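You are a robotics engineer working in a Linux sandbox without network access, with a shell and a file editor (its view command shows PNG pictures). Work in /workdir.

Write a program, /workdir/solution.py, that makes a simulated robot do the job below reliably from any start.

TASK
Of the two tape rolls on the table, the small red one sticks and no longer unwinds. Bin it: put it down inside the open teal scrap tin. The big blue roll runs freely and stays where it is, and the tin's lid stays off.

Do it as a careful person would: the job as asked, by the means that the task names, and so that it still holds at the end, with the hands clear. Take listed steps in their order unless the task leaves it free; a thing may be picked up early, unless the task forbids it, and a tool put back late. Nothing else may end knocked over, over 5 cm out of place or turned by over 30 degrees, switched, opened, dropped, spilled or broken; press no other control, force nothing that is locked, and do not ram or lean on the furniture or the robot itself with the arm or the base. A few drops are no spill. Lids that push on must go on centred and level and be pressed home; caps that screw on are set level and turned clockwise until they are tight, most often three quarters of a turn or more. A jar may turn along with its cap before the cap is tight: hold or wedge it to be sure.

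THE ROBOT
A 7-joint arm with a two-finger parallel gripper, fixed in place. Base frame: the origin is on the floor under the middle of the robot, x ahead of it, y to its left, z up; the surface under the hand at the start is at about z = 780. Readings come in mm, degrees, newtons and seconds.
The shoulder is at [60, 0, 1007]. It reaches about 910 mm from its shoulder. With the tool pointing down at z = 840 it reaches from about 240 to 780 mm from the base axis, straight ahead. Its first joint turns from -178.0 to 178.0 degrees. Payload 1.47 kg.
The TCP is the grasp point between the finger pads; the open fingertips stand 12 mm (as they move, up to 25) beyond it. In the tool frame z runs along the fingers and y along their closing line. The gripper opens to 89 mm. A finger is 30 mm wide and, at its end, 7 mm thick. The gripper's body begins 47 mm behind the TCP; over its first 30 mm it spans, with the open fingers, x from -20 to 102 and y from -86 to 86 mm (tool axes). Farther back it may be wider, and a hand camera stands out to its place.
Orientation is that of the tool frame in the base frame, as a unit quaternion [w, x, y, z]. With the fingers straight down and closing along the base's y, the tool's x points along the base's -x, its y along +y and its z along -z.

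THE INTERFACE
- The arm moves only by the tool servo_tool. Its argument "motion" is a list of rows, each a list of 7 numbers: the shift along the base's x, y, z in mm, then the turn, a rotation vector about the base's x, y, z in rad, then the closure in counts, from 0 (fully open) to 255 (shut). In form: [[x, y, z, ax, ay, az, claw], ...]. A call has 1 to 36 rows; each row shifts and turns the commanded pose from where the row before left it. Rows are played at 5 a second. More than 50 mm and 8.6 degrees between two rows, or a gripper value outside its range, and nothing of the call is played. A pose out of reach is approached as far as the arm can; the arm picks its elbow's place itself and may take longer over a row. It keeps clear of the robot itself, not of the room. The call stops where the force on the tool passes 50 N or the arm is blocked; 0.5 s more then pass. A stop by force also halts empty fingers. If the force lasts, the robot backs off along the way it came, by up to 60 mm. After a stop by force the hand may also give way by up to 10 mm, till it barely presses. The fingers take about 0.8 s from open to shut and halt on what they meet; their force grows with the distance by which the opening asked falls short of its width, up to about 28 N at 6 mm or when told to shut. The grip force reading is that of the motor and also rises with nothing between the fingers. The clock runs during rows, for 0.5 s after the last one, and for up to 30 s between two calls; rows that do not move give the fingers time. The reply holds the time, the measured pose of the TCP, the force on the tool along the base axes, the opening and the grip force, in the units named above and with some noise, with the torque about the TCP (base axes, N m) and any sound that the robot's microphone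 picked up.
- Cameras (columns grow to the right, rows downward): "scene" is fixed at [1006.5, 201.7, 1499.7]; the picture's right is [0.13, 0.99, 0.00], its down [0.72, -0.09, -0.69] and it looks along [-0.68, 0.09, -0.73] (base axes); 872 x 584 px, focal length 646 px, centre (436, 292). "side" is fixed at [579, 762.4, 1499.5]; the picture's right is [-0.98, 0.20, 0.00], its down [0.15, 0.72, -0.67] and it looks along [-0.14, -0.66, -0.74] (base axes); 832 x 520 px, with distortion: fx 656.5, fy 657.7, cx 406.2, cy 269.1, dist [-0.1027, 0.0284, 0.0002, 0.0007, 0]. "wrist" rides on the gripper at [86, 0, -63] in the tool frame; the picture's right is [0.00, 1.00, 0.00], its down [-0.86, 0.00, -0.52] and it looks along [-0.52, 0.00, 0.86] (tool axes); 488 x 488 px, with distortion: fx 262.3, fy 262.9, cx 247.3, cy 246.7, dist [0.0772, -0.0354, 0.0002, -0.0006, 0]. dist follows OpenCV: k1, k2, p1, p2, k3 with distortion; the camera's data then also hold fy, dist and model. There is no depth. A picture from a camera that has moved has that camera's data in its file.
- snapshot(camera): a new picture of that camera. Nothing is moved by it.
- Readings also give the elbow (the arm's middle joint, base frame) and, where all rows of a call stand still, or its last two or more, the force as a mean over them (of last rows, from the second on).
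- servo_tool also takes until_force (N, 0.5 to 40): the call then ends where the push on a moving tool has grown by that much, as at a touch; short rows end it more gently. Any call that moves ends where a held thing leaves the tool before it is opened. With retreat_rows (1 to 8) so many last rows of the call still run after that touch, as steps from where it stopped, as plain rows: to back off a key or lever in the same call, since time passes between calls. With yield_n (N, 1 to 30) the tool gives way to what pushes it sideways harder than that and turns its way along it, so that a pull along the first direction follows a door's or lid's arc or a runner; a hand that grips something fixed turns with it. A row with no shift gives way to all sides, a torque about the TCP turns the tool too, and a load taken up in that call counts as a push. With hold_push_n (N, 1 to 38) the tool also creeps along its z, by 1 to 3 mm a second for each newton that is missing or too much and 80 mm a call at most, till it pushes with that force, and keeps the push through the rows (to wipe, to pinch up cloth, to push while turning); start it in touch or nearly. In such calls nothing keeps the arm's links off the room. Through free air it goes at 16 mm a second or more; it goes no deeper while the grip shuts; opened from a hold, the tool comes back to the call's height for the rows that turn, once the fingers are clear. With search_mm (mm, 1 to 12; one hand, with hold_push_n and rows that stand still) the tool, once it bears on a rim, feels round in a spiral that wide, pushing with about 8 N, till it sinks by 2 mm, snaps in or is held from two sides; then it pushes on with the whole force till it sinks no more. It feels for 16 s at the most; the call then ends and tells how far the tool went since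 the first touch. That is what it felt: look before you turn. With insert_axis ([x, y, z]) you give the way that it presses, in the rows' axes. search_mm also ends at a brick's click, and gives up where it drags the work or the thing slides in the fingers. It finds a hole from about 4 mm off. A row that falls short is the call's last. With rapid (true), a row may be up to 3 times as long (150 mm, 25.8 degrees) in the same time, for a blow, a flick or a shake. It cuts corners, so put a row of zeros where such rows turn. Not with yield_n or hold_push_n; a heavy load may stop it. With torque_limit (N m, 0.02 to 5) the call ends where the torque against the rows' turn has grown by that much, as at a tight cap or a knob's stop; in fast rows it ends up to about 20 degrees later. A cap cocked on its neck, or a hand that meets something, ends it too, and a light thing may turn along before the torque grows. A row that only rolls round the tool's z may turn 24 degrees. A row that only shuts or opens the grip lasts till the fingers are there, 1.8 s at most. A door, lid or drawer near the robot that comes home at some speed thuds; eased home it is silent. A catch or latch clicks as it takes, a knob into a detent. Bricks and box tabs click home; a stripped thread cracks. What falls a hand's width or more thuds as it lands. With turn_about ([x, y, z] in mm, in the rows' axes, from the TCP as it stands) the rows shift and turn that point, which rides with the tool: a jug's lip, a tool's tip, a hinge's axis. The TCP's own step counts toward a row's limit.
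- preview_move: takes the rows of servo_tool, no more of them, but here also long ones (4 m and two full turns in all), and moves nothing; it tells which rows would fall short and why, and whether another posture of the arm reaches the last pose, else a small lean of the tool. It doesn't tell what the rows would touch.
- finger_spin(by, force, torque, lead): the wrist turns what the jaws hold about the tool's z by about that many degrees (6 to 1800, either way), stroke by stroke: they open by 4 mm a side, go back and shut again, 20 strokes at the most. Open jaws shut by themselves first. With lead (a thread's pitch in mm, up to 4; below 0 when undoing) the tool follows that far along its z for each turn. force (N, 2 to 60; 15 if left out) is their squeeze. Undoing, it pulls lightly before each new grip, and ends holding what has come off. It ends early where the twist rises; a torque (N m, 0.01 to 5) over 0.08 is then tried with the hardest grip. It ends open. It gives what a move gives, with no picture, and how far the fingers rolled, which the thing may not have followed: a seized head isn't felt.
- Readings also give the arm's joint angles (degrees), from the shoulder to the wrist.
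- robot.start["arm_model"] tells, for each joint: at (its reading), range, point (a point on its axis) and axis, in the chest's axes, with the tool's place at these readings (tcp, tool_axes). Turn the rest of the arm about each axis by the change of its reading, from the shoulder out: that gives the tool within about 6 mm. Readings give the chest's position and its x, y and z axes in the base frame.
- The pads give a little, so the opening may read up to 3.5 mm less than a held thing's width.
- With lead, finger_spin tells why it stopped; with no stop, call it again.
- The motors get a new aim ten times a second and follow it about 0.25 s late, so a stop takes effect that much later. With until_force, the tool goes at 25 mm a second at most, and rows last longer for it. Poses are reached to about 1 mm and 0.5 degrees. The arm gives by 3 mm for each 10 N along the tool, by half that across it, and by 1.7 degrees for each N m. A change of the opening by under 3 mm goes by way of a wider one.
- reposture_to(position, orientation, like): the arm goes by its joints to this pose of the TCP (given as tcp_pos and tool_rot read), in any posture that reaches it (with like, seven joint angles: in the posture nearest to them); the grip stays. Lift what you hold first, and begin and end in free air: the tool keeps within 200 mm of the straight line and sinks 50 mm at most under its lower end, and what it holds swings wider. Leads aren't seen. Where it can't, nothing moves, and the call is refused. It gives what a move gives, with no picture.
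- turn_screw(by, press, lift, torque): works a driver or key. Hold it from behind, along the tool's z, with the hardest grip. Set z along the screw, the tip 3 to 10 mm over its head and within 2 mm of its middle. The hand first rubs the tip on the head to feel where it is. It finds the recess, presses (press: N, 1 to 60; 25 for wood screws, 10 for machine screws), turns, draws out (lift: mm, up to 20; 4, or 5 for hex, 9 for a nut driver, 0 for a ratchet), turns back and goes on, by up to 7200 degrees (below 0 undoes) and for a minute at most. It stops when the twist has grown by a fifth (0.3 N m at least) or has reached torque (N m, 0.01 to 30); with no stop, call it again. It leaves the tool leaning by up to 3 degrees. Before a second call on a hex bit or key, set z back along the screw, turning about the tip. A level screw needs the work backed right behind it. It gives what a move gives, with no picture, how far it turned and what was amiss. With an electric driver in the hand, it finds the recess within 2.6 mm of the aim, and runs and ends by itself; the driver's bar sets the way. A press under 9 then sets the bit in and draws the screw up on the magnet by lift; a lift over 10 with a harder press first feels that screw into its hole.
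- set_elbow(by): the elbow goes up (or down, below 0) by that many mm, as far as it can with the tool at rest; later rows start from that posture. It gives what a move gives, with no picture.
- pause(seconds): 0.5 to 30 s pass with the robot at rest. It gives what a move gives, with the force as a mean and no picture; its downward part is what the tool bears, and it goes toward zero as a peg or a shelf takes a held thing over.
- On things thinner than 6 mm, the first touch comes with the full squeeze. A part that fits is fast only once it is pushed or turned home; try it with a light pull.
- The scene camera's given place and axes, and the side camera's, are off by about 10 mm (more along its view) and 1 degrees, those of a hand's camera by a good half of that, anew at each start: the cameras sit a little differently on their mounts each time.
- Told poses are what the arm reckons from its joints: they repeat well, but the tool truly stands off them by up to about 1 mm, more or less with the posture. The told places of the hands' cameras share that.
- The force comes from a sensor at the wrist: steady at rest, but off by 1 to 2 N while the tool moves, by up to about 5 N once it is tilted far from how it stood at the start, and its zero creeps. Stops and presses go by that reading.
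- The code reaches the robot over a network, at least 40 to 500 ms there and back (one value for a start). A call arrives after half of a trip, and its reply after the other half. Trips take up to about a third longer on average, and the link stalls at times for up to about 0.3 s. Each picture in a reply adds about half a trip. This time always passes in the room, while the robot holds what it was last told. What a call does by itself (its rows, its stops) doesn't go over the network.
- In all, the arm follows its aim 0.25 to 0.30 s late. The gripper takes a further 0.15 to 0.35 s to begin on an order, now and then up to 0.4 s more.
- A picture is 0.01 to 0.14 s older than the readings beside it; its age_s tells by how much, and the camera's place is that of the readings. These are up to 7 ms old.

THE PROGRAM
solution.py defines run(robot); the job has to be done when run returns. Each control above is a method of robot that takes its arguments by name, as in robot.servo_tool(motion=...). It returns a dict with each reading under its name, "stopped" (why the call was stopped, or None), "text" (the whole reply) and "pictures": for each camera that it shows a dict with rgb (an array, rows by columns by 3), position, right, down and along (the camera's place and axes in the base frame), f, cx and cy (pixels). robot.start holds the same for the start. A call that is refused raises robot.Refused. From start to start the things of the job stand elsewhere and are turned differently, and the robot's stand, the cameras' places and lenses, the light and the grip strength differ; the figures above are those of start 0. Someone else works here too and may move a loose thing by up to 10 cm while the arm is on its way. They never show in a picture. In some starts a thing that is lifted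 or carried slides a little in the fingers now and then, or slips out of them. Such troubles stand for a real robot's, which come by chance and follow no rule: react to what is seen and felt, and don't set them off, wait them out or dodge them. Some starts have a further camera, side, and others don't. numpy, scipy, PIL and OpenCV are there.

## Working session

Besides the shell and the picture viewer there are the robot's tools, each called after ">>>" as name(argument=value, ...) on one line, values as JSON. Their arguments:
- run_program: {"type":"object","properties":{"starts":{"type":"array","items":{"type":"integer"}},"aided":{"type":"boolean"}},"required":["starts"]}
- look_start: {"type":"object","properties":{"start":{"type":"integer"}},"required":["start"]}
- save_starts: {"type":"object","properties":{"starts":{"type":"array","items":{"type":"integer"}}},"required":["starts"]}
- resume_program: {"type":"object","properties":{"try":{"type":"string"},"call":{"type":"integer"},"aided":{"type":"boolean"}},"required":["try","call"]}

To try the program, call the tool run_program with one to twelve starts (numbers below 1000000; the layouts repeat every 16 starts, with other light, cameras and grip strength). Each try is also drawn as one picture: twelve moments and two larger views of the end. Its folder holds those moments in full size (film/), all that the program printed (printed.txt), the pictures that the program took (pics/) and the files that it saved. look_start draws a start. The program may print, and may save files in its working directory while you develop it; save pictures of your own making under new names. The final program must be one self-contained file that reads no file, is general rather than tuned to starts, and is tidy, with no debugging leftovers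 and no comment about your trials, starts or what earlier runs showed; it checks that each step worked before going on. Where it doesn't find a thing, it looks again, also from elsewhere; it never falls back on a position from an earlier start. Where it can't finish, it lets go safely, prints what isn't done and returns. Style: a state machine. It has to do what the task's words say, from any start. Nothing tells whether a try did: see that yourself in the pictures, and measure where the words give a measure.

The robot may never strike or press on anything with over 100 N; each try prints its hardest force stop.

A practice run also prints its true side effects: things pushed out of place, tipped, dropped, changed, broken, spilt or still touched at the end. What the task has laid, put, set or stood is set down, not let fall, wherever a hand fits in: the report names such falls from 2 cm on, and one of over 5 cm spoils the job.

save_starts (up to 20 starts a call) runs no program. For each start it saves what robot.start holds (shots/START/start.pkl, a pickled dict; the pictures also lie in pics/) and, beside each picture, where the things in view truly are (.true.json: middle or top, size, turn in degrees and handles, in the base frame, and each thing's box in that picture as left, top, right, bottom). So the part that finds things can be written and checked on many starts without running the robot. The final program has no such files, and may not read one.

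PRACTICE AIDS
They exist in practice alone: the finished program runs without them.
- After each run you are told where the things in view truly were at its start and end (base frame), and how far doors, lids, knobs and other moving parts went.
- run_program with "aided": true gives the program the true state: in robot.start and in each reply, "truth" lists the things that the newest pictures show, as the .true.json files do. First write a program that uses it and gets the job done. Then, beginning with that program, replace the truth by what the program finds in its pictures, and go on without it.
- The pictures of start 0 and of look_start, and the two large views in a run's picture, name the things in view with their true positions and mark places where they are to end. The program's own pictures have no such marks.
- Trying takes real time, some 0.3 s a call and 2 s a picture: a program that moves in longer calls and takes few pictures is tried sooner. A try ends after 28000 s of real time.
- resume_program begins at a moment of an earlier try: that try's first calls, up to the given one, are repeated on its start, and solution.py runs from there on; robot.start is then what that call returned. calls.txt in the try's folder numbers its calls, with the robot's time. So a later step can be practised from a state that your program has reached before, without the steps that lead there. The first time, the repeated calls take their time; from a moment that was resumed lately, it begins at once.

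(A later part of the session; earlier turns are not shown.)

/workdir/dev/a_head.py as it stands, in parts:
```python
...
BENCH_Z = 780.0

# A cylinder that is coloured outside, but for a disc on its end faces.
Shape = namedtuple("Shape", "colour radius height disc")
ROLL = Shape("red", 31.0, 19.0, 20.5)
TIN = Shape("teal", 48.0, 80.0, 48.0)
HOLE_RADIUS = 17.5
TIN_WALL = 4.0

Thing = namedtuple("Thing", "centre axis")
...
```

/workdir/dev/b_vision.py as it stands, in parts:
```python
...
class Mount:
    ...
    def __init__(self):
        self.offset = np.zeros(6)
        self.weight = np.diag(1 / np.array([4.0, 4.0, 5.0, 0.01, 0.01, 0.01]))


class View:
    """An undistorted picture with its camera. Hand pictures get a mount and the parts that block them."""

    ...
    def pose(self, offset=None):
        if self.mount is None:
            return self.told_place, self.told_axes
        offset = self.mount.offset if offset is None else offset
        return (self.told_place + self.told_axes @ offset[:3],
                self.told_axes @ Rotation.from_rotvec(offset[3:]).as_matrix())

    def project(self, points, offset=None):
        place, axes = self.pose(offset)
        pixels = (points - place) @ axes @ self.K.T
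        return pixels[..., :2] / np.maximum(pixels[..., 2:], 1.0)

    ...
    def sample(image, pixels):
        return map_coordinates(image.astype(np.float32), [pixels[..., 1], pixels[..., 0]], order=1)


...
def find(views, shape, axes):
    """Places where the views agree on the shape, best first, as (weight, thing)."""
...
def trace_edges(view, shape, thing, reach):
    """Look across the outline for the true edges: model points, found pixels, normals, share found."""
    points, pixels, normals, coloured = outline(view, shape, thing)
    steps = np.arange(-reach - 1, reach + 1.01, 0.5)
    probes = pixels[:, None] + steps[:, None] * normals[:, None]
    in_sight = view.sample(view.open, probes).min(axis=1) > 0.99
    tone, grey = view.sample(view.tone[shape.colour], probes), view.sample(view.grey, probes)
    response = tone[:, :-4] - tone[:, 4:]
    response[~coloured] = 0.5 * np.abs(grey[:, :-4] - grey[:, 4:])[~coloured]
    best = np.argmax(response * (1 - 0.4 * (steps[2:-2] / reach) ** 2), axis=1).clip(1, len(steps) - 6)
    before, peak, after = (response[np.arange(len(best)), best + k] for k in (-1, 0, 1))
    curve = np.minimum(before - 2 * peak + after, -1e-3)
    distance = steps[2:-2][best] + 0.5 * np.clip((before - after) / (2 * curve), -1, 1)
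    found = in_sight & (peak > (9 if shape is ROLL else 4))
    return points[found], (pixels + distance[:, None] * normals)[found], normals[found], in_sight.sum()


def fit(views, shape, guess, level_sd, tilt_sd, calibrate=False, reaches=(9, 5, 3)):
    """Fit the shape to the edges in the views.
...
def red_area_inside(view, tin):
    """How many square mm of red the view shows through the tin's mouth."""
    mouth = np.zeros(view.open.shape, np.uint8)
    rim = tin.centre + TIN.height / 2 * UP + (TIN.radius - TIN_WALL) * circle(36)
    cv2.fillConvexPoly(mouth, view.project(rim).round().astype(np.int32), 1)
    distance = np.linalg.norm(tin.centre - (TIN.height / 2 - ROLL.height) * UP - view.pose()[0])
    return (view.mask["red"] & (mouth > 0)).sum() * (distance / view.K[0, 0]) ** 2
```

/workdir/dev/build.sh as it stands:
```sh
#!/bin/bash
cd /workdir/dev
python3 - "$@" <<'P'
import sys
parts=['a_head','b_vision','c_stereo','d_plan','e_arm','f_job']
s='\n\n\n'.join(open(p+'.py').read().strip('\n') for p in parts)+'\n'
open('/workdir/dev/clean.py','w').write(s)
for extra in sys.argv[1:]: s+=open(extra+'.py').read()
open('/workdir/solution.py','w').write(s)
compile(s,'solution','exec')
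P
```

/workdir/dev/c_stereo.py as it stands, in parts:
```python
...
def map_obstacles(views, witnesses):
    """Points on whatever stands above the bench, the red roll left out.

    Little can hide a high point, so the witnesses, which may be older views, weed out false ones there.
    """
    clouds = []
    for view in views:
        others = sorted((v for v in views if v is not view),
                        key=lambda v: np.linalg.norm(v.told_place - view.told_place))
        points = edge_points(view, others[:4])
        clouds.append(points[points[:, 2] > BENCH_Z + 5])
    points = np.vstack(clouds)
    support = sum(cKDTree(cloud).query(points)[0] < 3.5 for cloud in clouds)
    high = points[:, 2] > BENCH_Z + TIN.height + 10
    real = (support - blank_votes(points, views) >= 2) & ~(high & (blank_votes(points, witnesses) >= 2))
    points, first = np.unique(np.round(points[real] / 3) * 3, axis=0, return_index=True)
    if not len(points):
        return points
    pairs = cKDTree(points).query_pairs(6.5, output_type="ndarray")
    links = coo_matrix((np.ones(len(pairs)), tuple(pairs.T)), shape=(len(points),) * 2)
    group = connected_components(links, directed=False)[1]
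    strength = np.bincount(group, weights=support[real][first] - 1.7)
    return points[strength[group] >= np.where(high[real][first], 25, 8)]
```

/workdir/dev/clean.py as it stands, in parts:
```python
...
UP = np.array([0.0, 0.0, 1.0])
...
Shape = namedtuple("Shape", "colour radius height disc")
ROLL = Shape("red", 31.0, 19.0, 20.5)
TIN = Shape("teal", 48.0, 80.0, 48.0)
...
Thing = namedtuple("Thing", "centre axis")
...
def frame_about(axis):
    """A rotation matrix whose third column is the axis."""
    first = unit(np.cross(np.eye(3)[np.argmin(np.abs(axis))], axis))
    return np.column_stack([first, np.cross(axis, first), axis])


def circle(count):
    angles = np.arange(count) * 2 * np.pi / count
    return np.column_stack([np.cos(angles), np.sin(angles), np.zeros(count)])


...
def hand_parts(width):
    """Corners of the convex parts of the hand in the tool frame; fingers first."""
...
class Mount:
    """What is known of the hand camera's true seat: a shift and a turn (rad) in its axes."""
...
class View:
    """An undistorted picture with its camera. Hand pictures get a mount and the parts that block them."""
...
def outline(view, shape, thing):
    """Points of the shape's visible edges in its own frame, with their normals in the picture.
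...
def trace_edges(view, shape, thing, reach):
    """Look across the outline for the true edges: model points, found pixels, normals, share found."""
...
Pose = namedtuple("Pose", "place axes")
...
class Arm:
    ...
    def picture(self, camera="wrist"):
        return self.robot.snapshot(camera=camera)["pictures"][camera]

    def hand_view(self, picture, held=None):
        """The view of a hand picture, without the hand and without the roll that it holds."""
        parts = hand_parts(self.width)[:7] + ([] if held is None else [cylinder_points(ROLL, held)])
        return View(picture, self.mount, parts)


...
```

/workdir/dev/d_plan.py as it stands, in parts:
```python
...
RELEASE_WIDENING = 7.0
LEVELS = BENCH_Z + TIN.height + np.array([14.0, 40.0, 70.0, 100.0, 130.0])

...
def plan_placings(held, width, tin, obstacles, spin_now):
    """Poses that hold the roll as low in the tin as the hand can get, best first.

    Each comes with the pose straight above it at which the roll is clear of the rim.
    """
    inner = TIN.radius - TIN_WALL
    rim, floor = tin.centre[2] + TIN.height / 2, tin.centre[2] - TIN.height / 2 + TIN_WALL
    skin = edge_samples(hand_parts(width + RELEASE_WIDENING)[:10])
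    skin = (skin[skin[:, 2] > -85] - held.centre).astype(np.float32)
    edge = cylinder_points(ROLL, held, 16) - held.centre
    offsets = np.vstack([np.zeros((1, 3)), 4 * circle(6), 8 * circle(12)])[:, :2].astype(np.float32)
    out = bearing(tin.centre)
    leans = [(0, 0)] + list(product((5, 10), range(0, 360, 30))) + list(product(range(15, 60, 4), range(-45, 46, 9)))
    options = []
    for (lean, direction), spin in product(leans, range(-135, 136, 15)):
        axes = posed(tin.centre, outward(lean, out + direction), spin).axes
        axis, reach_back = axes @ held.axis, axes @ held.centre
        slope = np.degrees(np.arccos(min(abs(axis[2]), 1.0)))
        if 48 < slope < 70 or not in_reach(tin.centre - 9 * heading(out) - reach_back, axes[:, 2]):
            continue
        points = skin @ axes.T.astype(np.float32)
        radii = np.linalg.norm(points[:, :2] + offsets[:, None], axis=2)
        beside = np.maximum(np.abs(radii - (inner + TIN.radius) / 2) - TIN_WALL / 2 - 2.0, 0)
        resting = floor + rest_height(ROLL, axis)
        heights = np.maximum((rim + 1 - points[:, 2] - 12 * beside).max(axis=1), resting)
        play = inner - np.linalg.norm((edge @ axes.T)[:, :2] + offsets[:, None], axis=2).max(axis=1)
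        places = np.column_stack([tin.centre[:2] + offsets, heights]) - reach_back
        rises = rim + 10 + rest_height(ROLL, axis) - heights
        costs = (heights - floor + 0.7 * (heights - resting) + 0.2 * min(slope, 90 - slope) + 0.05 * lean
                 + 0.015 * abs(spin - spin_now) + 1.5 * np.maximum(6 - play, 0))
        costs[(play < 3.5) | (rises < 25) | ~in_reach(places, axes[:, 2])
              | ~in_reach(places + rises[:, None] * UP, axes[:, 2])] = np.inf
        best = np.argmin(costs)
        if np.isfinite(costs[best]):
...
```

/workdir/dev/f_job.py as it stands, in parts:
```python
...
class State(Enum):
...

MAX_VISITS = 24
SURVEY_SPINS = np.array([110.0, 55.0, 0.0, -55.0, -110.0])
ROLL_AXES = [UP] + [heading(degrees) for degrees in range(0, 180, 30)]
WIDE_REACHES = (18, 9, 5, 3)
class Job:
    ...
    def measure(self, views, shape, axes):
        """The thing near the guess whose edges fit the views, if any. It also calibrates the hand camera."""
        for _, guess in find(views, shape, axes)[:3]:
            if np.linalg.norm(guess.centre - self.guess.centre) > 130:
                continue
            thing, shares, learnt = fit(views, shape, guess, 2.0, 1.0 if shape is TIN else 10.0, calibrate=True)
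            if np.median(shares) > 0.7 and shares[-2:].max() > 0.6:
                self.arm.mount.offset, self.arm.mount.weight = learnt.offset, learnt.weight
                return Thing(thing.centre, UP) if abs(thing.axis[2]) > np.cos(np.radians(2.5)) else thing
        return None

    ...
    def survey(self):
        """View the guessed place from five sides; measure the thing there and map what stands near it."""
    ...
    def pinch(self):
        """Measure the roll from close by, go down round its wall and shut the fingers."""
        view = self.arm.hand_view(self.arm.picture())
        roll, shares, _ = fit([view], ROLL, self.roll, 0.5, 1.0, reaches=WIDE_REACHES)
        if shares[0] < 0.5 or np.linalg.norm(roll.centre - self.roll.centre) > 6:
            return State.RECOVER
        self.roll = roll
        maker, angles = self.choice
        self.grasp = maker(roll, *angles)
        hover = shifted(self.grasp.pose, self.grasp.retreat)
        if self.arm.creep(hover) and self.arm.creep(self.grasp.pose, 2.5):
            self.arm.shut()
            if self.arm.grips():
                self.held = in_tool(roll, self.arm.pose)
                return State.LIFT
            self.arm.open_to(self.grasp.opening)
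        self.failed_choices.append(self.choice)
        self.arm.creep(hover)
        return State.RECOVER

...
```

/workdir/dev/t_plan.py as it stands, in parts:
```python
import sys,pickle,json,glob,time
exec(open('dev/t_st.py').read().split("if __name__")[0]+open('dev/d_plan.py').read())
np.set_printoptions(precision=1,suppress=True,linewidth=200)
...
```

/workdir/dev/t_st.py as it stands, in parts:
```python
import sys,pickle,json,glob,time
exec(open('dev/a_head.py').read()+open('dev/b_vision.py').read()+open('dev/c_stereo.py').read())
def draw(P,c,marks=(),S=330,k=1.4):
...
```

```bash
cd /workdir; cat > dev/lib.py <<'E'
import pickle,sys,glob,json,time
exec(open('/workdir/dev/clean.py').read())
np.set_printoptions(precision=1,suppress=True,linewidth=220)
def load(run):
    d=pickle.load(open(f'/workdir/runs/{run}/shots.pkl','rb')); m=Mount(); m.offset=d['mount']; return d,m
def pose_of(r):
    w,x,y,z=r['tool_rot']; return Pose(np.array(r['tcp_pos']),Rotation.from_quat([x,y,z,w]).as_matrix())
def overlay(pic,view,things,k=2,reach=5):
    K=view.K
    maps=cv2.initUndistortRectifyMap(K,np.array(pic.get('dist',np.zeros(5)),float),None,K,view.size,cv2.CV_32FC1)
    im=cv2.remap(np.ascontiguousarray(pic['rgb']),*maps,cv2.INTER_CUBIC)[:,:,::-1].copy()
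    im=cv2.resize(im,None,fx=k,fy=k,interpolation=cv2.INTER_CUBIC)
    cs,_=cv2.findContours(cv2.resize(view.open.astype(np.uint8),None,fx=k,fy=k,interpolation=0),cv2.RETR_LIST,cv2.CHAIN_APPROX_NONE)
    cv2.drawContours(im,cs,-1,(255,128,0),1)
    for sh,t in things:
        for p in outline(view,sh,t)[1]: cv2.circle(im,tuple(int(v) for v in ((p+.5)*k-.5).round()),1,(0,255,255),-1)
        for p in trace_edges(view,sh,t,reach)[1]: cv2.circle(im,tuple(int(v) for v in ((p+.5)*k-.5).round()),1,(0,255,0),-1)
    return im
def tr(truth,name):
    for t in truth or []:
        if t['name'].startswith(name): return np.array(t['centre'])
E
python3 - <<'E'
exec(open('/workdir/dev/lib.py').read())
d,m=load('008_start2'); print(m.offset*[1,1,1,57,57,57])
n,st,pic,r,t=[s for s in d['shots'] if s[1]=='PINCH'][0]
v=View(pic,m,hand_parts(r['grip_width'])[:7])
cv2.imwrite('/tmp/a.png',overlay(pic,v,[(ROLL,Thing(tr(t,'insul')+[0,0,.5],UP))],reach=18))
E
```

```text
[ 0.6 -2.2 -7.2 -0.3  0.7  0.4]
```

View /tmp/a.png

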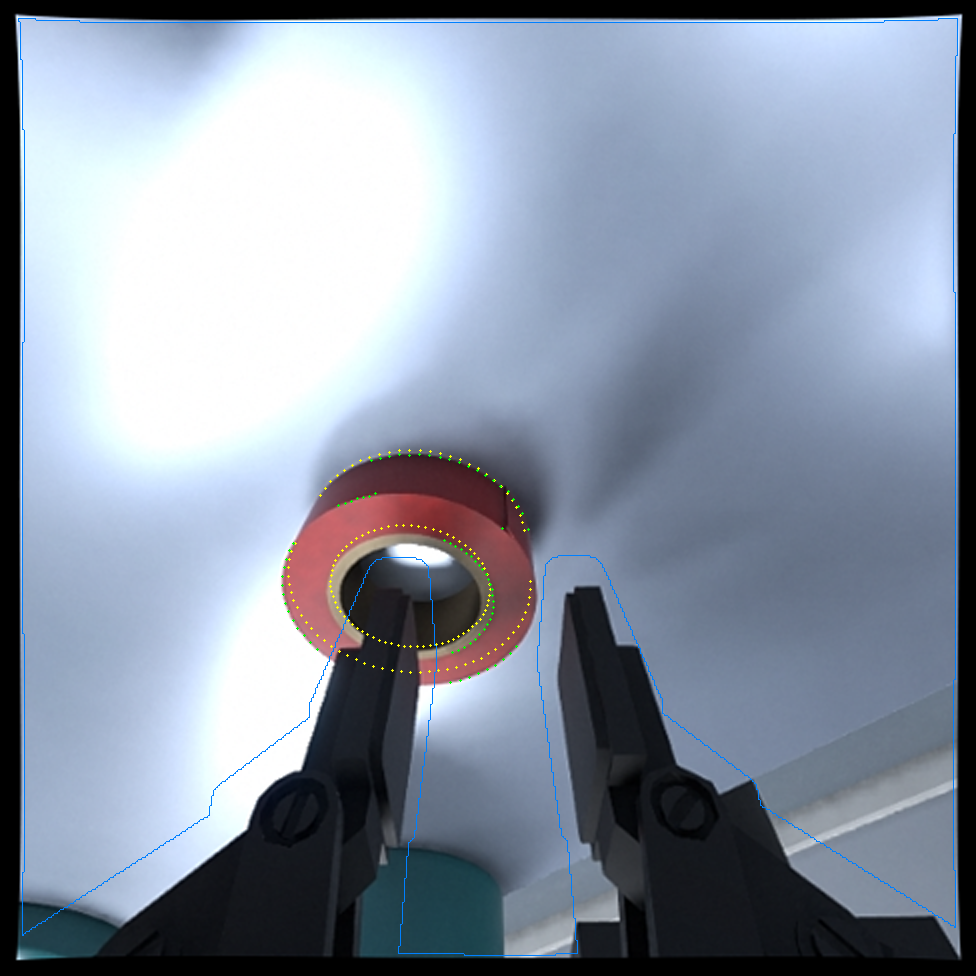

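```bash
cd /workdir; cat > dev/t_bias.py <<'E'
exec(open('/workdir/dev/lib.py').read())
np.set_printoptions(precision=2)
def trace2(view, shape, thing, reach):
    points, pixels, normals, coloured = outline(view, shape, thing)
    steps = np.arange(-reach - 1, reach + 1.01, 0.5)
    probes = pixels[:, None] + steps[:, None] * normals[:, None]
    in_sight = view.sample(view.open, probes).min(axis=1) > 0.99
    tone, grey = view.sample(view.tone[shape.colour], probes), view.sample(view.grey, probes)
    beyond = view.sample(view.mask[shape.colour], probes[:, 2:-2] + 3.5 * normals[:, None])
    response = (tone[:, :-4] - tone[:, 4:]) * (1 - beyond)
    response[~coloured] = 0.5 * np.abs(grey[:, :-4] - grey[:, 4:])[~coloured]
    best = np.argmax(response * (1 - 0.4 * (steps[2:-2] / reach) ** 2), axis=1).clip(1, len(steps) - 6)
    before, peak, after = (response[np.arange(len(best)), best + k] for k in (-1, 0, 1))
    curve = np.minimum(before - 2 * peak + after, -1e-3)
    distance = steps[2:-2][best] + 0.5 * np.clip((before - after) / (2 * curve), -1, 1)
    found = in_sight & (peak > (9 if shape is ROLL else 4))
    return points[found], (pixels + distance[:, None] * normals)[found], normals[found], in_sight.sum()
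for run in ('008_start2','008_start6'):
    d,m=load(run); S=d['shots']
    S=S[:5]+[s for s in S[18:] if s[1]=='SURVEY' or s[1]=='PINCH'][:12]
    m.offset=m.offset*[1,1,0.3,1,1,1]
    vs=[(View(s[2],m,hand_parts(s[3]['grip_width'])[:7]),s) for s in S]
    R0=tr(S[-1][4],'insul')+[0,0,.5]; T0=tr(S[0][4],'scrap')*1.
    for free in ('none','sizes','px','f','all'):
        x=np.r_[m.offset,np.zeros(14)]
        def model(x,v,sh,pts):
            q=pts.copy(); r=np.hypot(q[:,0],q[:,1])
            if sh is ROLL:
                dr=np.where(r>25,x[10],x[11]); q[:,:2]*=((r+dr)/r)[:,None]; q[:,2]=np.where(q[:,2]>0,q[:,2]+x[12],q[:,2]); c=R0+[x[6],x[7],0]
            else:
                dr=np.where(q[:,2]>0,x[13],x[14]); q[:,:2]*=((r+dr)/r)[:,None]; q[:,2]=np.where(q[:,2]>0,q[:,2]+x[15],q[:,2]); c=T0+[x[8],x[9],0]
            p=v.project(c+q,x[:6]); cc=v.K[:2,2]
            return cc+(p-cc)*(1+x[17]/100)
        for reach in (9,5,3):
            m.offset=x[:6].copy(); E=[]
            for i,(v,s) in enumerate(vs):
                for sh,c in ((ROLL,R0),(TIN,T0)):
                    if (sh is TIN)!=(i<5): continue
                    p,px,n,_=trace2(v,sh,Thing(c,UP),reach); E.append((v,sh,p@frame_about(UP).T,px,n))
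            sd=np.r_[np.full(4,.5),np.full(6,3. if free in('sizes','all') else 1e-3),3. if free in('px','all') else 1e-3,3. if free in('f','all') else 1e-3,1,1]
            def res(x):
                o=[np.arcsinh(2*(((model(x,v,sh,p)-px)*n).sum(1)+x[16]))/2 for v,sh,p,px,n in E]
                return np.r_[np.concatenate(o),x[6:]/sd]
            r=least_squares(res,x,x_scale='jac'); x=r.x
        print(run,free,'cost %.1f n %d'%(r.cost,len(r.fun)),'mount',x[:6]*[1,1,1,57,57,57],'xy',x[6:10],'roll dR dcore dH',x[10:13],'tin dRtop dRbot dH',x[13:16],'px',x[16:17],'f%',x[17:18])
E
python3 dev/t_bias.py
```

```text
008_start2 none cost 219.4 n 2158 mount [-0.48 -4.78 -4.37 -0.57  1.12 -0.33] xy [ 0.2  -0.47  0.59  0.09] roll dR dcore dH [ 0. -0.  0.] tin dRtop dRbot dH [-0. -0. -0.] px [0.] f% [-0.]
008_start2 sizes cost 107.6 n 2150 mount [-0.9  -3.18  2.26 -0.02  1.06  0.14] xy [ 0.51 -0.4   0.01  0.09] roll dR dcore dH [-0.63 -0.61 -0.64] tin dRtop dRbot dH [-1.27 -1.53 -1.09] px [0.] f% [-0.]
008_start2 px cost 217.6 n 2159 mount [-0.39 -4.76 -4.67 -0.59  1.1  -0.29] xy [ 0.19 -0.48  0.59  0.05] roll dR dcore dH [ 0. -0.  0.] tin dRtop dRbot dH [-0. -0. -0.] px [0.06] f% [-0.]
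008_start2 f cost 189.6 n 2023 mount [-0.92 -5.64  4.3  -0.98  1.17 -0.11] xy [ 0.3  -0.17  0.58  0.1 ] roll dR dcore dH [ 0. -0. -0.] tin dRtop dRbot dH [-0.  0.  0.] px [0.] f% [-3.13]
008_start2 all cost 106.6 n 2152 mount [-0.88 -3.44  2.97 -0.1   1.07  0.12] xy [ 0.51 -0.39 -0.04  0.05] roll dR dcore dH [-0.66 -0.48 -0.65] tin dRtop dRbot dH [-1.24 -1.58 -1.11] px [0.1] f% [-0.48]
008_start6 none cost 228.5 n 2163 mount [ 0.67 -5.53 -9.56 -1.05 -0.14 -0.31] xy [-0.82 -0.41 -0.77  0.18] roll dR dcore dH [ 0. -0.  0.] tin dRtop dRbot dH [-0. -0. -0.] px [0.] f% [-0.]
008_start6 sizes cost 118.8 n 2158 mount [-0.69 -4.09 -0.29 -0.37 -0.01  0.01] xy [-0.2  -0.2  -0.72  0.31] roll dR dcore dH [-0.7  -0.63 -1.32] tin dRtop dRbot dH [-1.34 -1.65 -1.96] px [0.] f% [-0.]
008_start6 px cost 227.1 n 2163 mount [ 0.67 -5.52 -9.49 -1.04 -0.14 -0.31] xy [-0.82 -0.41 -0.77  0.18] roll dR dcore dH [ 0. -0.  0.] tin dRtop dRbot dH [-0. -0. -0.] px [-0.] f% [-0.]
008_start6 f cost 177.3 n 1727 mount [ 0.08 -6.79  1.24 -1.56 -0.13 -0.06] xy [-0.25 -0.19 -0.73  0.1 ] roll dR dcore dH [-0. -0. -0.] tin dRtop dRbot dH [0. 0. 0.] px [0.] f% [-3.61]
008_start6 all cost 137.2 n 2029 mount [-0.09 -6.44  3.77 -1.25 -0.16  0.15] xy [-0.06 -0.12 -0.39  0.27] roll dR dcore dH [-0.09 -0.08 -1.05] tin dRtop dRbot dH [-0.19 -0.14 -0.85] px [0.11] f% [-3.79]
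```

```bash
cd /workdir; cat > dev/t_bias2.py <<'E'
exec(open('/workdir/dev/t_bias.py').read().split("for run in")[0])
sets=[]
for run in ('008_start2','008_start6'):
    d,m=load(run); S=d['shots']
    S=(S[:5] if run=='008_start2' else [])+[s for s in S[18:] if s[1]=='SURVEY' or s[1]=='PINCH'][:12]
    sets.append((run,[(s[2],s[3]['grip_width']) for s in S],tr(S[-1][4],'insul')*[1.,1,0],tr(S[0][4] if run=='008_start2' else S[-2][4],'scrap')*[1.,1,0]))
for f in sorted(glob.glob('runs/007*/survey.pkl')):
    d=pickle.load(open(f,'rb')); T={t['name']:np.array(t['centre']) for k in d for t in k[2]}
    sets.append((f[5:16],[(p,88.7) for _,p,_ in d],T['insulating tape']*[1.,1,0],T['scrap tin']*[1.,1,0]))
for run,pics,R0,T0 in sets:
  for fsd in (1e-3,3):
    m=Mount(); vs=[View(p,m,hand_parts(w)[:7]) for p,w in pics]; K0=vs[0].K.copy()
    x=np.zeros(18); x[10:16]=[-.6,-.6,-.7,-1.3,-1.5,-1.3]
    def model(x,v,sh,pts,H):
        q=pts.copy(); r=np.hypot(q[:,0],q[:,1])
        if sh.colour=='red':
            rr=np.where(r>25,31+x[10],20.5+x[11]); z=np.where(q[:,2]>0,799+x[12],780); c=R0+[x[6],x[7],0]
        else:
            rr=48+np.where(q[:,2]>0,x[13],x[14]); z=np.where(q[:,2]>0,860+x[15],780); c=T0+[x[8],x[9],0]
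        q[:,:2]*=(rr/r)[:,None]; q[:,2]=z
        v.K=K0; p=v.project(c+q,x[:6]); cc=K0[:2,2]
        return cc+(p-cc)*(1+x[17]/100)
    for reach in (12,9,5,3,3):
        m.offset=x[:6].copy(); E=[]
        ROLL=Shape('red',31+x[10],19+x[12],20.5+x[11]); TIN=Shape('teal',48+x[13],80+x[15],48+x[13])
        for v in vs:
            v.K=K0.copy(); v.K[0,0]*=1+x[17]/100; v.K[1,1]*=1+x[17]/100
            for sh,c in ((ROLL,R0+[x[6],x[7],0]),(TIN,T0+[x[8],x[9],0])):
                c=c+(780+sh.height/2)*UP
                if ((c-v.pose()[0])@v.pose()[1][:,2])<90: continue
                p,px,n,_=trace2(v,sh,Thing(c,UP),reach); E.append((v,sh,p@frame_about(UP).T,px,n))
        sd=np.r_[np.full(4,.5),np.full(6,3.),1e-3,fsd]
        def res(x):
            o=[np.arcsinh(2*(((model(x,v,sh,p,0)-px)*n).sum(1)+x[16]))/2 for v,sh,p,px,n in E]
            return np.r_[np.concatenate(o),x[6:]/sd]
        r=least_squares(res,x,x_scale='jac'); x=r.x
    print(run,'cost %.1f n %d'%(r.cost,len(r.fun)),'mount',x[:6]*[1,1,1,57,57,57],'xy',x[6:10],'roll',x[10:13],'tin',x[13:16],'f%',x[17:18])
E
python3 dev/t_bias2.py
```

```text
008_start2 cost 200.5 n 3296 mount [-0.17 -3.85  0.18 -0.2   0.88  0.34] xy [ 0.54 -0.39  0.57  0.1 ] roll [-0.23 -0.51 -0.72] tin [-0.77 -0.9  -1.74] f% [-0.]
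008_start2 cost 197.6 n 3295 mount [-0.17 -3.94  0.78 -0.22  0.88  0.35] xy [ 0.56 -0.4   0.55  0.07] roll [-0.24 -0.5  -0.7 ] tin [-0.75 -0.92 -1.63] f% [-0.26]
008_start6 cost 133.3 n 2546 mount [-1.27 -4.58 -1.51 -0.51  0.18 -0.29] xy [-0.25 -0.22 -0.35  0.08] roll [-0.53 -0.63 -1.27] tin [-1.02 -1.   -2.79] f% [-0.]
008_start6 cost 133.0 n 2547 mount [-1.32 -4.69 -1.02 -0.56  0.2  -0.33] xy [-0.25 -0.22 -0.51  0.08] roll [-0.5  -0.6  -1.25] tin [-1.   -0.99 -2.65] f% [-0.34]
007_start13 cost 129.5 n 1806 mount [ 3.53  2.85 -0.06 -0.    0.12 -0.28] xy [-0.14 -0.71 -0.57 -0.75] roll [-0.29 -0.62 -0.84] tin [-0.72 -0.53 -2.29] f% [0.]
007_start13 cost 126.6 n 1805 mount [ 3.27  2.58 -1.94 -0.05  0.17 -0.27] xy [-0.18 -0.63 -0.5  -0.72] roll [-0.33 -0.64 -0.76] tin [-0.72 -0.49 -2.27] f% [0.63]
007_start7/ cost 102.2 n 2019 mount [ 3.82  1.19  0.69 -0.17 -0.03  0.61] xy [-0.71 -0.4  -0.5  -0.39] roll [-0.24 -0.35 -0.94] tin [-0.89 -0.8  -1.57] f% [0.]
007_start7/ cost 102.3 n 2020 mount [ 3.83  1.21  0.56 -0.17 -0.03  0.61] xy [-0.71 -0.41 -0.51 -0.39] roll [-0.24 -0.35 -0.94] tin [-0.89 -0.8  -1.57] f% [0.05]
007_start8/ cost 166.6 n 2419 mount [-2.65 -5.91  4.92  0.53 -0.72  0.64] xy [-0.08  1.74 -0.47  1.12] roll [-0.41 -0.36 -0.98] tin [-1.16 -1.64 -1.62] f% [0.]
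007_start8/ cost 168.0 n 2419 mount [-2.73 -5.73  4.11  0.55 -0.71  0.64] xy [-0.08  1.72 -0.48  1.11] roll [-0.41 -0.35 -0.97] tin [-1.15 -1.65 -1.59] f% [0.28]
007_start9/ cost 187.5 n 2344 mount [ 2.61 -3.81  0.79  0.15  0.48  0.09] xy [-0.34 -0.76 -0.63 -0.1 ] roll [ 0.01 -0.5  -2.62] tin [-0.92 -0.43 -3.2 ] f% [-0.]
007_start9/ cost 187.5 n 2344 mount [ 2.61 -3.81  0.81  0.15  0.48  0.09] xy [-0.34 -0.76 -0.63 -0.09] roll [ 0.01 -0.5  -2.62] tin [-0.92 -0.43 -3.2 ] f% [-0.01]
```

```bash
cd /workdir/dev; python3 - <<'E'
s=open('a_head.py').read()
s=s.replace('''# A cylinder that is coloured outside, but for a disc on its end faces.
Shape = namedtuple("Shape", "colour radius height disc")
ROLL = Shape("red", 31.0, 19.0, 20.5)
TIN = Shape("teal", 48.0, 80.0, 48.0)
HOLE_RADIUS = 17.5
TIN_WALL = 4.0
''','''# A cylinder as it shows in pictures: coloured outside, but for a disc on its end faces.
Shape = namedtuple("Shape", "colour radius height disc")
ROLL = Shape("red", 30.6, 18.2, 20.0)
TIN = Shape("teal", 47.0, 78.2, 47.0)

# The tin as the hand meets it; heights are over its foot.
TIN_BORE = 44.0
TIN_WALL = 4.0
TIN_RIM = 80.0
TIN_FLOOR = 4.0
''')
open('a_head.py','w').write(s)
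s=open('b_vision.py').read()
s=s.replace('''    response = tone[:, :-4] - tone[:, 4:]
''','''    colour_beyond = view.sample(view.mask[shape.colour], probes[:, 2:-2] + 3.5 * normals[:, None])
    response = (tone[:, :-4] - tone[:, 4:]) * (1 - colour_beyond)
''')
s=s.replace("(TIN.radius - TIN_WALL) * circle(36)","TIN_BORE * circle(36)")
open('b_vision.py','w').write(s)
s=open('d_plan.py').read()
s=s.replace('''    inner = TIN.radius - TIN_WALL
    rim, floor = tin.centre[2] + TIN.height / 2, tin.centre[2] - TIN.height / 2 + TIN_WALL
''','''    rim, floor = tin.centre[2] - TIN.height / 2 + np.array([TIN_RIM, TIN_FLOOR])
''')
s=s.replace("np.abs(radii - (inner + TIN.radius) / 2) - TIN_WALL / 2 - 2.0","np.abs(radii - TIN_BORE - TIN_WALL / 2) - TIN_WALL / 2 - 2.0")
s=s.replace("play = inner - np","play = TIN_BORE - np")
s=s.replace("LEVELS = BENCH_Z + TIN.height +","LEVELS = BENCH_Z + TIN_RIM +")
open('d_plan.py','w').write(s)
s=open('c_stereo.py').read()
s=s.replace("BENCH_Z + TIN.height + 10","BENCH_Z + TIN_RIM + 10")
open('c_stereo.py','w').write(s)
E
./build.sh z_debug; cd ..; cat > dev/t_hover.py <<'E'
exec(open('/workdir/dev/lib.py').read())
np.set_printoptions(precision=2)
ims=[]
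for run,idx in (('008_start2',0),('008_start6',1)):
    d,_=load(run); S=d['shots']; m=Mount()
    P=[i for i,s in enumerate(S) if s[1]=='PINCH'][idx]
    mk=lambda s:View(s[2],m,hand_parts(s[3]['grip_width'])[:7])
    for sh,name,ax,k in ((TIN,'scrap',[UP],S[:5]),(ROLL,'insul',ROLL_AXES,S[P-5:P])):
        vs=[mk(s) for s in k]; g=find(vs,sh,ax)[0][1]
        th,shares,l=fit(vs,sh,g,2.,1 if sh is TIN else 10,True); m.offset,m.weight=l.offset,l.weight
        print(run,name,th.centre-tr(k[-1][4],name),th.axis,shares,m.offset*[1,1,1,57,57,57])
    v=mk(S[P]); T=tr(S[P][4],'insul')
    for sd in (.5,3):
        t2,shares,_=fit([v],ROLL,th,sd,1,reaches=WIDE_REACHES); print('  single',sd,t2.centre-T,shares)
    t2,shares,l=fit(vs+[v],ROLL,th,2,3,True); print('  joint',t2.centre-T,shares,l.offset*[1,1,1,57,57,57])
    m.offset=l.offset
    im=overlay(S[P][2],v,[(ROLL,t2)],k=4); pose=pose_of(S[P][3])
    for part in hand_parts(S[P][3]['grip_width'])[:2]:
        px=((v.project(pose.place+part@pose.axes.T)+.5)*4-.5).round().astype(np.int32)
        cv2.polylines(im,[cv2.convexHull(px)],True,(255,0,255),1)
    ims.append(im[800:1600,500:1400])
cv2.imwrite('/tmp/a.png',np.hstack(ims))
E
python3 dev/t_hover.py
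```

```text
008_start2 scrap [ 0.27  0.13 -0.38] [ 0.   -0.01  1.  ] [0.94 0.94 0.91 0.94 0.94] [ 0.85 -2.56  0.94  0.08  0.68  0.32]
008_start2 insul [ 1.31 -0.35 -0.12] [-0. -0.  1.] [0.99 0.94 0.85 0.97 0.99] [ 0.7  -2.83  0.7  -0.    0.7   0.36]
  single 0.5 [ 0.16 -1.32  0.46] [0.99]
  single 3 [ 0.61 -1.43  1.05] [0.99]
  joint [ 0.74 -0.73  0.79] [0.99 0.94 0.85 0.97 0.98 0.99] [-0.13 -3.37  0.58 -0.12  0.81  0.48]
008_start6 scrap [-0.41  0.55 -0.87] [-0. -0.  1.] [0.95 0.93 0.95 0.93 0.94] [-0.24 -2.9  -2.62 -0.23 -0.08 -0.05]
008_start6 insul [ 0.31 -0.01 -0.81] [-0. -0.  1.] [0.99 0.94 0.84 0.93 0.97] [-0.32 -2.64 -3.49 -0.27 -0.07 -0.03]
  single 0.5 [-1.87  0.4  -0.04] [0.93]
  single 3 [-0.73 -0.11  1.71] [0.99]
  joint [-0.17 -0.2  -0.22] [0.99 0.92 0.81 0.92 0.96 0.99] [-0.21 -4.87 -2.53 -0.56 -0.1   0.02]
```

View /tmp/a.png

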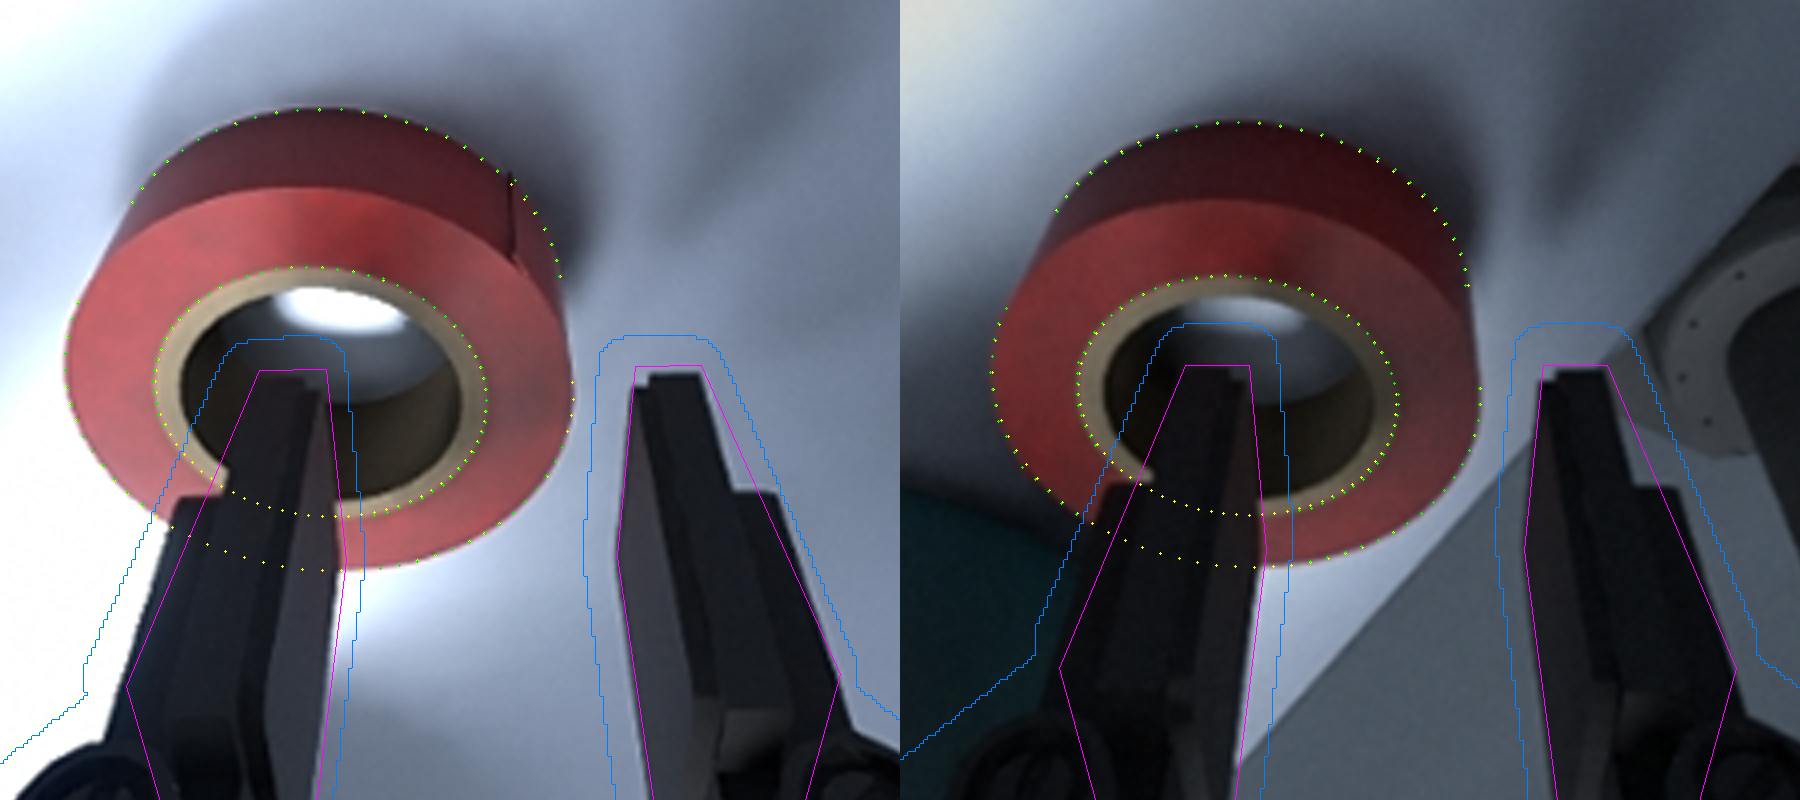

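```bash
cd /workdir/dev; python3 - <<'E'
s=open('f_job.py').read()
s=s.replace('''        view = self.arm.hand_view(self.arm.picture())
        roll, shares, _ = fit([view], ROLL, self.roll, 0.5, 1.0, reaches=WIDE_REACHES)
        if shares[0] < 0.5 or np.linalg.norm(roll.centre - self.roll.centre) > 6:
            return State.RECOVER
        self.roll = roll
''','''        views = self.witnesses[-len(SURVEY_SPINS):] + [self.arm.hand_view(self.arm.picture())]
        roll, shares, mount = fit(views, ROLL, self.roll, 2.0, 3.0, calibrate=True)
        if shares[-1] < 0.6:
            return State.RECOVER
        self.arm.mount.adopt(mount)
''')
s=s.replace('''            thing, shares, learnt = fit(''','''            thing, shares, mount = fit(''')
s=s.replace('''                self.arm.mount.offset, self.arm.mount.weight = learnt.offset, learnt.weight
''','''                self.arm.mount.adopt(mount)
''')
s=s.replace("MAX_VISITS = 24","MAX_VISITS = 8")
open('f_job.py','w').write(s)
s=open('b_vision.py').read()
s=s.replace('''0.01, 0.01, 0.01]))
''','''0.01, 0.01, 0.01]))

    def adopt(self, other):
        self.offset, self.weight = other.offset, other.weight
''')
open('b_vision.py','w').write(s)
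E
./build.sh z_debug
```

```text
(no output)
```

>>> run_program(starts=[2,6], aided=true)

```text
start 2: the program ran to its end; ended at 101 s after 49 calls; force stops 0; side effects: none; picture: runs/009_start2/film.png
truly, at the start (base frame, mm): insulating tape middle [683.0, 316.0, 789.0], turned 42.0 degrees; scrap tin middle [480.0, 339.0, 820.0], turned -38.0 degrees
truly, at the end (base frame, mm): insulating tape middle [486.0, 344.0, 793.0], turned 63.0 degrees; scrap tin middle [480.0, 339.0, 820.0], turned -38.0 degrees; lid middle [431.0, 531.0, 802.0], turned -45.0 degrees
truly, parts that move: pusher back button slides from 0 (shut) to 5 (open) mm: -0 at the start, -0 to -0 on the way, -0 at the end; stack press button slides from 0 (shut) to 5 (open) mm: -0 at the start, -0 to -0 on the way, -0 at the end; cell call button slides from 0 (shut) to 5 (open) mm: -0 at the start, -0 to -0 on the way, -0 at the end; clamp switch turns from -45 (shut) to 45 (open) degrees: -45 at the start, -45 to -45 on the way, -45 at the end; middle cupboard right door turns from 0 (shut) to 110 (open) degrees: 0 at the start, 0 to 0 on the way, 0 at the end; middle cupboard left door turns from 0 (shut) to 110 (open) degrees: 0 at the start, 0 to 0 on the way, 0 at the end
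Done: the red roll lies in the tin.
find surv find surv appr pinc lift carr aim lowe rele veri (0, 0, 1) lean 10 spin 14 roll [ 0.   8.  20.6] slope 10 low 15.5

start 6: the program ran to its end; ended at 96 s after 49 calls; force stops 0; side effects: none; picture: runs/009_start6/film.png
truly, at the start (base frame, mm): insulating tape middle [723.0, 279.0, 789.0], turned -174.0 degrees; scrap tin middle [584.0, 355.0, 820.0], turned -123.0 degrees
truly, at the end (base frame, mm): insulating tape middle [588.0, 361.0, 793.0], turned -146.0 degrees; scrap tin middle [584.0, 355.0, 820.0], turned -123.0 degrees; lid middle [431.0, 601.0, 802.0], turned -45.0 degrees
truly, parts that move: pusher back button slides from 0 (shut) to 5 (open) mm: -0 at the start, -0 to -0 on the way, -0 at the end; stack press button slides from 0 (shut) to 5 (open) mm: -0 at the start, -0 to -0 on the way, -0 at the end; cell call button slides from 0 (shut) to 5 (open) mm: -0 at the start, -0 to -0 on the way, -0 at the end; clamp switch turns from -45 (shut) to 45 (open) degrees: -45 at the start, -45 to -45 on the way, -45 at the end; middle cupboard right door turns from 0 (shut) to 110 (open) degrees: 0 at the start, 0 to 0 on the way, 0 at the end
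Done: the red roll lies in the tin.
find surv find surv appr pinc lift carr aim lowe rele veri (345, 0, 1) lean 10 spin 29 roll [ 0.   8.  21.2] slope 10 low 15.4
```

```bash
cd /workdir; sed -n '/^APPROACH/,$p' runs/009_start2/log.txt | cut -c1-230;  sed -n '/^PINCH/,$p' runs/009_start6/log.txt | cut -c1-230 | tail -45
```

```text
APPROACH
  #24 preview every row is in reach
  #25 servo 5 - t 41.6 [536.3, 240.8, 1025.1] F [0.2, -0.1, 0.0] w 32.8 0.1 j [  45  -11  -18  133   -8   22 -104]  
  #26 servo 1 G t 42.5 [536.3, 240.6, 1026.0] F [-0.1, -0.5, 0.4] w 32.8 0.1 j [  45  -11  -18  133   -8   22 -104]  
  #27 servo 26 - t 48.5 [640.9, 276.2, 1012.7] F [0.1, -0.1, 0.0] w 32.8 0.0 j [ 40  39 -27  57  17  86  18]  
  #28 servo 19 G t 56.6 [684.3, 294.9, 834.8] F [0.1, -0.3, 0.1] w 32.8 0.1 j [ 38  57 -24  56  21  71  16]  
   choice wall_pinch (0, 0, 1)
   cpu 0.2
PINCH
  #29 snap wrist [('insul', [683.0, 316.0, 789.0], 0), ('scrap', [480.0, 339.0, 820.0], 0)]
   fit red [683.7 315.4 789.7] d [-0.6 -0.4  0.9] ax [  0   0 100] sh [98 94 84 97 98 99] [ 0.3 -3.2  0.7 -0.1  0.8  0.4]
  #30 servo 1 G t 58.0 [683.5, 295.6, 834.9] F [-0.1, 0.0, -0.1] w 32.8 0.0 j [ 38  57 -24  57  21  71  16]  
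  #31 servo 10 G t 60.8 [684.4, 296.0, 811.8] F [0.1, -0.1, 0.2] w 32.8 0.0 j [ 38  58 -24  58  22  68  16]  
  #32 servo 6 - t 63.1 [684.4, 295.9, 812.0] F [-0.1, -0.2, 0.3] w 20.8 27.8 j [ 38  58 -24  58  22  68  16]  
   held [ -0.7 -19.5  22.2] [  -0.   -0. -100.]
   cpu 0.1
LIFT
  #33 servo 5 G t 64.9 [683.7, 296.0, 836.5] F [-0.1, 0.0, 0.0] w 20.8 28.1 j [ 38  56 -24  57  21  71  17]  
  #34 snap wrist [('insul', [683.0, 316.0, 814.0], 0), ('scrap', [480.0, 339.0, 820.0], 0)]
   fit red [684.7 315.5 814.8] d [1.7 0.1 0.6] ax [  0   0 100] sh [100] 
   held [  1.  -19.6  21.6] [  -0.    0. -100.]
   cpu 0.1
CARRY
  #35 preview every row is in reach
  #36 servo 7 G t 70.6 [683.9, 296.2, 905.2] F [-0.1, -0.1, -0.5] w 20.8 28.5 j [ 36  54 -24  48  19  80  18]  
  #37 servo 10 - t 73.4 [485.0, 331.7, 912.0] F [0.1, -0.1, -0.2] w 20.8 28.2 j [ 67  18 -28 106  -2  58  17]  
  #38 servo 1 G t 74.3 [485.4, 332.2, 909.9] F [-0.1, 0.1, -0.4] w 20.8 28.4 j [ 67  18 -28 106  -2  57  17]  
   placing lean 10 spin 14 roll [ 0.   8.  20.6] slope 10 low 15.5
   cpu 1.6
AIM
  #39 snap wrist [('insul', [480.0, 348.0, 885.0], 9), ('scrap', [480.0, 339.0, 820.0], 0)]
   fit red [481.5 347.7 885.6] d [0.4 0.  0.1] ax [-12  12  99] sh [100] 
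   fit teal [480.6 338.9 819.6] d [ 0.2 -0.2  0. ] ax [  0   0 100] sh [93] 
  #40 servo 1 G t 75.7 [484.8, 331.5, 908.5] F [-0.2, 0.0, -0.2] w 20.8 28.7 j [ 67  18 -28 106  -2  57  17]  
   held [  1.4 -19.5  21.5] [  -0.    1. -100.]
   cpu 0.1
LOWER
  #41 servo 24 G t 81.2 [485.2, 331.5, 838.8] F [-0.2, 0.0, -0.4] w 20.8 27.9 j [ 68  25 -29 110   2  48  16]  
   cpu 0.0
RELEASE
  #42 servo 5 - t 83.4 [485.2, 331.3, 838.7] F [-0.2, 0.1, 0.2] w 28.1 0.0 j [ 68  25 -29 110   2  48  16]  
  #43 servo 3 G t 84.8 [484.9, 331.2, 844.8] F [-0.3, 0.1, -0.1] w 28.1 0.0 j [ 68  24 -29 110   1  49  16]  
  #44 servo 5 - t 87.0 [484.9, 331.2, 844.6] F [0.1, 0.0, 0.0] w 32.0 0.0 j [ 68  24 -29 110   1  49  16]  
  #45 servo 13 G t 90.3 [484.8, 331.8, 909.5] F [0.0, 0.2, 0.2] w 32.0 0.1 j [ 68  19 -29 106  -1  58  17]  
   cpu 0.0
VERIFY
  #46 servo 11 G t 95.5 [484.6, 331.0, 1018.5] F [-0.3, 0.4, -0.1] w 32.0 0.1 j [ 67  14 -29  94  -4  74  17]  
  #47 servo 5 - t 98.0 [484.6, 331.1, 1018.3] F [-0.1, 0.3, 0.0] w 88.9 0.0 j [ 67  14 -29  94  -4  75  17]  
  #48 servo 8 - t 100.4 [392.1, 268.0, 1025.4] F [-0.2, -0.1, 0.0] w 88.9 0.0 j [ 67 -33 -26 146 -25  38  19]  
  #49 snap wrist [('insul', [486.0, 344.0, 793.0], 0), ('scrap', [480.0, 339.0, 820.0], 0)]
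   fit teal [480.1 338.9 819.5] d [-0.5 -0.  -0. ] ax [  0   0 100] sh [97] 
   red area 864
   cpu 0.1
PINCH
  #29 snap wrist [('insul', [723.0, 279.0, 789.0], 0), ('scrap', [584.0, 355.0, 820.0], 0)]
   fit red [722.6 279.4 788.9] d [-0.5 -0.2  0.6] ax [  1  -1 100] sh [ 98  91  85  94  97 100] [-0.6 -4.7 -2.4 -0.5 -0.  -0. ]
  #30 servo 1 G t 54.8 [717.5, 260.5, 834.1] F [-0.1, 0.1, 0.2] w 32.8 0.0 j [23 61 -4 45  4 74 35]  
  #31 servo 10 G t 57.5 [718.2, 259.7, 809.7] F [0.1, 0.5, 0.1] w 32.8 0.0 j [23 62 -4 47  4 71 36]  
  #32 servo 6 - t 59.8 [718.2, 259.6, 809.8] F [0.1, 0.0, 0.3] w 21.2 27.7 j [23 62 -4 47  4 71 36]  
   held [ -0.9 -20.2  21. ] [   0.   -0. -100.]
   cpu 0.1
LIFT
  #33 servo 6 G t 61.7 [717.6, 259.6, 834.9] F [0.1, 0.2, 0.0] w 21.2 28.0 j [23 61 -4 45  4 74 36]  
  #34 snap wrist [('insul', [723.0, 279.0, 814.0], 0), ('scrap', [584.0, 355.0, 820.0], 0)]
   fit red [723.3 279.2 814. ] d [ 1.4 -0.3  0.1] ax [  1   0 100] sh [95] 
   held [  0.5 -20.3  20.9] [  -0.   -0. -100.]
   cpu 0.1
CARRY
  #35 preview every row is in reach
  #36 servo 8 G t 67.1 [700.5, 251.7, 904.0] F [0.1, 0.0, -0.7] w 20.9 27.9 j [23 52 -4 50  4 78 36]  
  #37 servo 8 - t 69.4 [581.9, 346.6, 912.2] F [0.4, -0.2, -0.1] w 20.9 27.8 j [41 34 -5 79 -8 68 35]  
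  #38 servo 1 G t 70.3 [582.2, 346.7, 907.9] F [0.0, -0.1, -0.1] w 20.9 27.9 j [41 34 -5 80 -8 67 35]  
   placing lean 10 spin 29 roll [ 0.   8.  21.2] slope 10 low 15.4
   cpu 1.6
AIM
  #39 snap wrist [('insul', [583.0, 364.0, 885.0], 10), ('scrap', [584.0, 355.0, 820.0], 0)]
   fit red [583.8 363.9 884.7] d [0.4 0.1 0.5] ax [-10  15  98] sh [92] 
   fit teal [584.1 355.7 819.1] d [ 0.6  0.1 -0. ] ax [  0   0 100] sh [90] 
  #40 servo 1 G t 71.4 [583.3, 347.0, 908.0] F [0.1, 0.0, -0.2] w 20.9 27.6 j [41 34 -5 80 -8 67 35]  
   held [  0.9 -20.3  20.5] [  -1.   -0. -100.]
   cpu 0.1
LOWER
  #41 servo 24 G t 76.9 [583.4, 346.6, 838.5] F [0.1, -0.1, -0.3] w 20.9 27.9 j [40 39 -5 84 -8 58 37]  
   cpu 0.0
RELEASE
  #42 servo 5 - t 79.0 [583.4, 346.6, 838.3] F [0.1, -0.1, 0.1] w 28.1 0.0 j [40 39 -5 84 -8 58 37]  
  #43 servo 3 G t 80.2 [583.1, 346.2, 843.5] F [-0.1, 0.1, -0.1] w 28.1 0.1 j [40 38 -5 84 -8 59 37]  
  #44 servo 5 - t 82.1 [583.1, 346.2, 843.5] F [0.0, 0.2, 0.1] w 32.0 0.1 j [40 38 -5 84 -8 59 37]  
  #45 servo 13 G t 85.4 [583.0, 346.1, 908.6] F [-0.1, 0.0, -0.2] w 32.0 0.0 j [40 34 -5 80 -8 67 35]  
   cpu 0.0
VERIFY
  #46 servo 12 G t 90.5 [582.5, 346.5, 1019.0] F [0.2, -0.1, -0.4] w 32.0 0.1 j [40 33 -5 63 -8 84 33]  
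  #47 servo 5 - t 93.0 [582.6, 346.5, 1019.0] F [0.0, 0.0, 0.0] w 88.7 0.1 j [40 33 -5 63 -8 84 33]  
  #48 servo 11 - t 95.8 [464.7, 274.5, 1024.6] F [0.2, -0.1, -0.2] w 88.7 0.1 j [ 39 -19  -5 141  -4  22   3]  
  #49 snap wrist [('insul', [588.0, 361.0, 793.0], 0), ('scrap', [584.0, 355.0, 820.0], 0)]
   fit teal [583.4 355.7 819.1] d [-0.7  0.  -0. ] ax [  0   0 100] sh [95] 
   red area 583
   cpu 0.1
```

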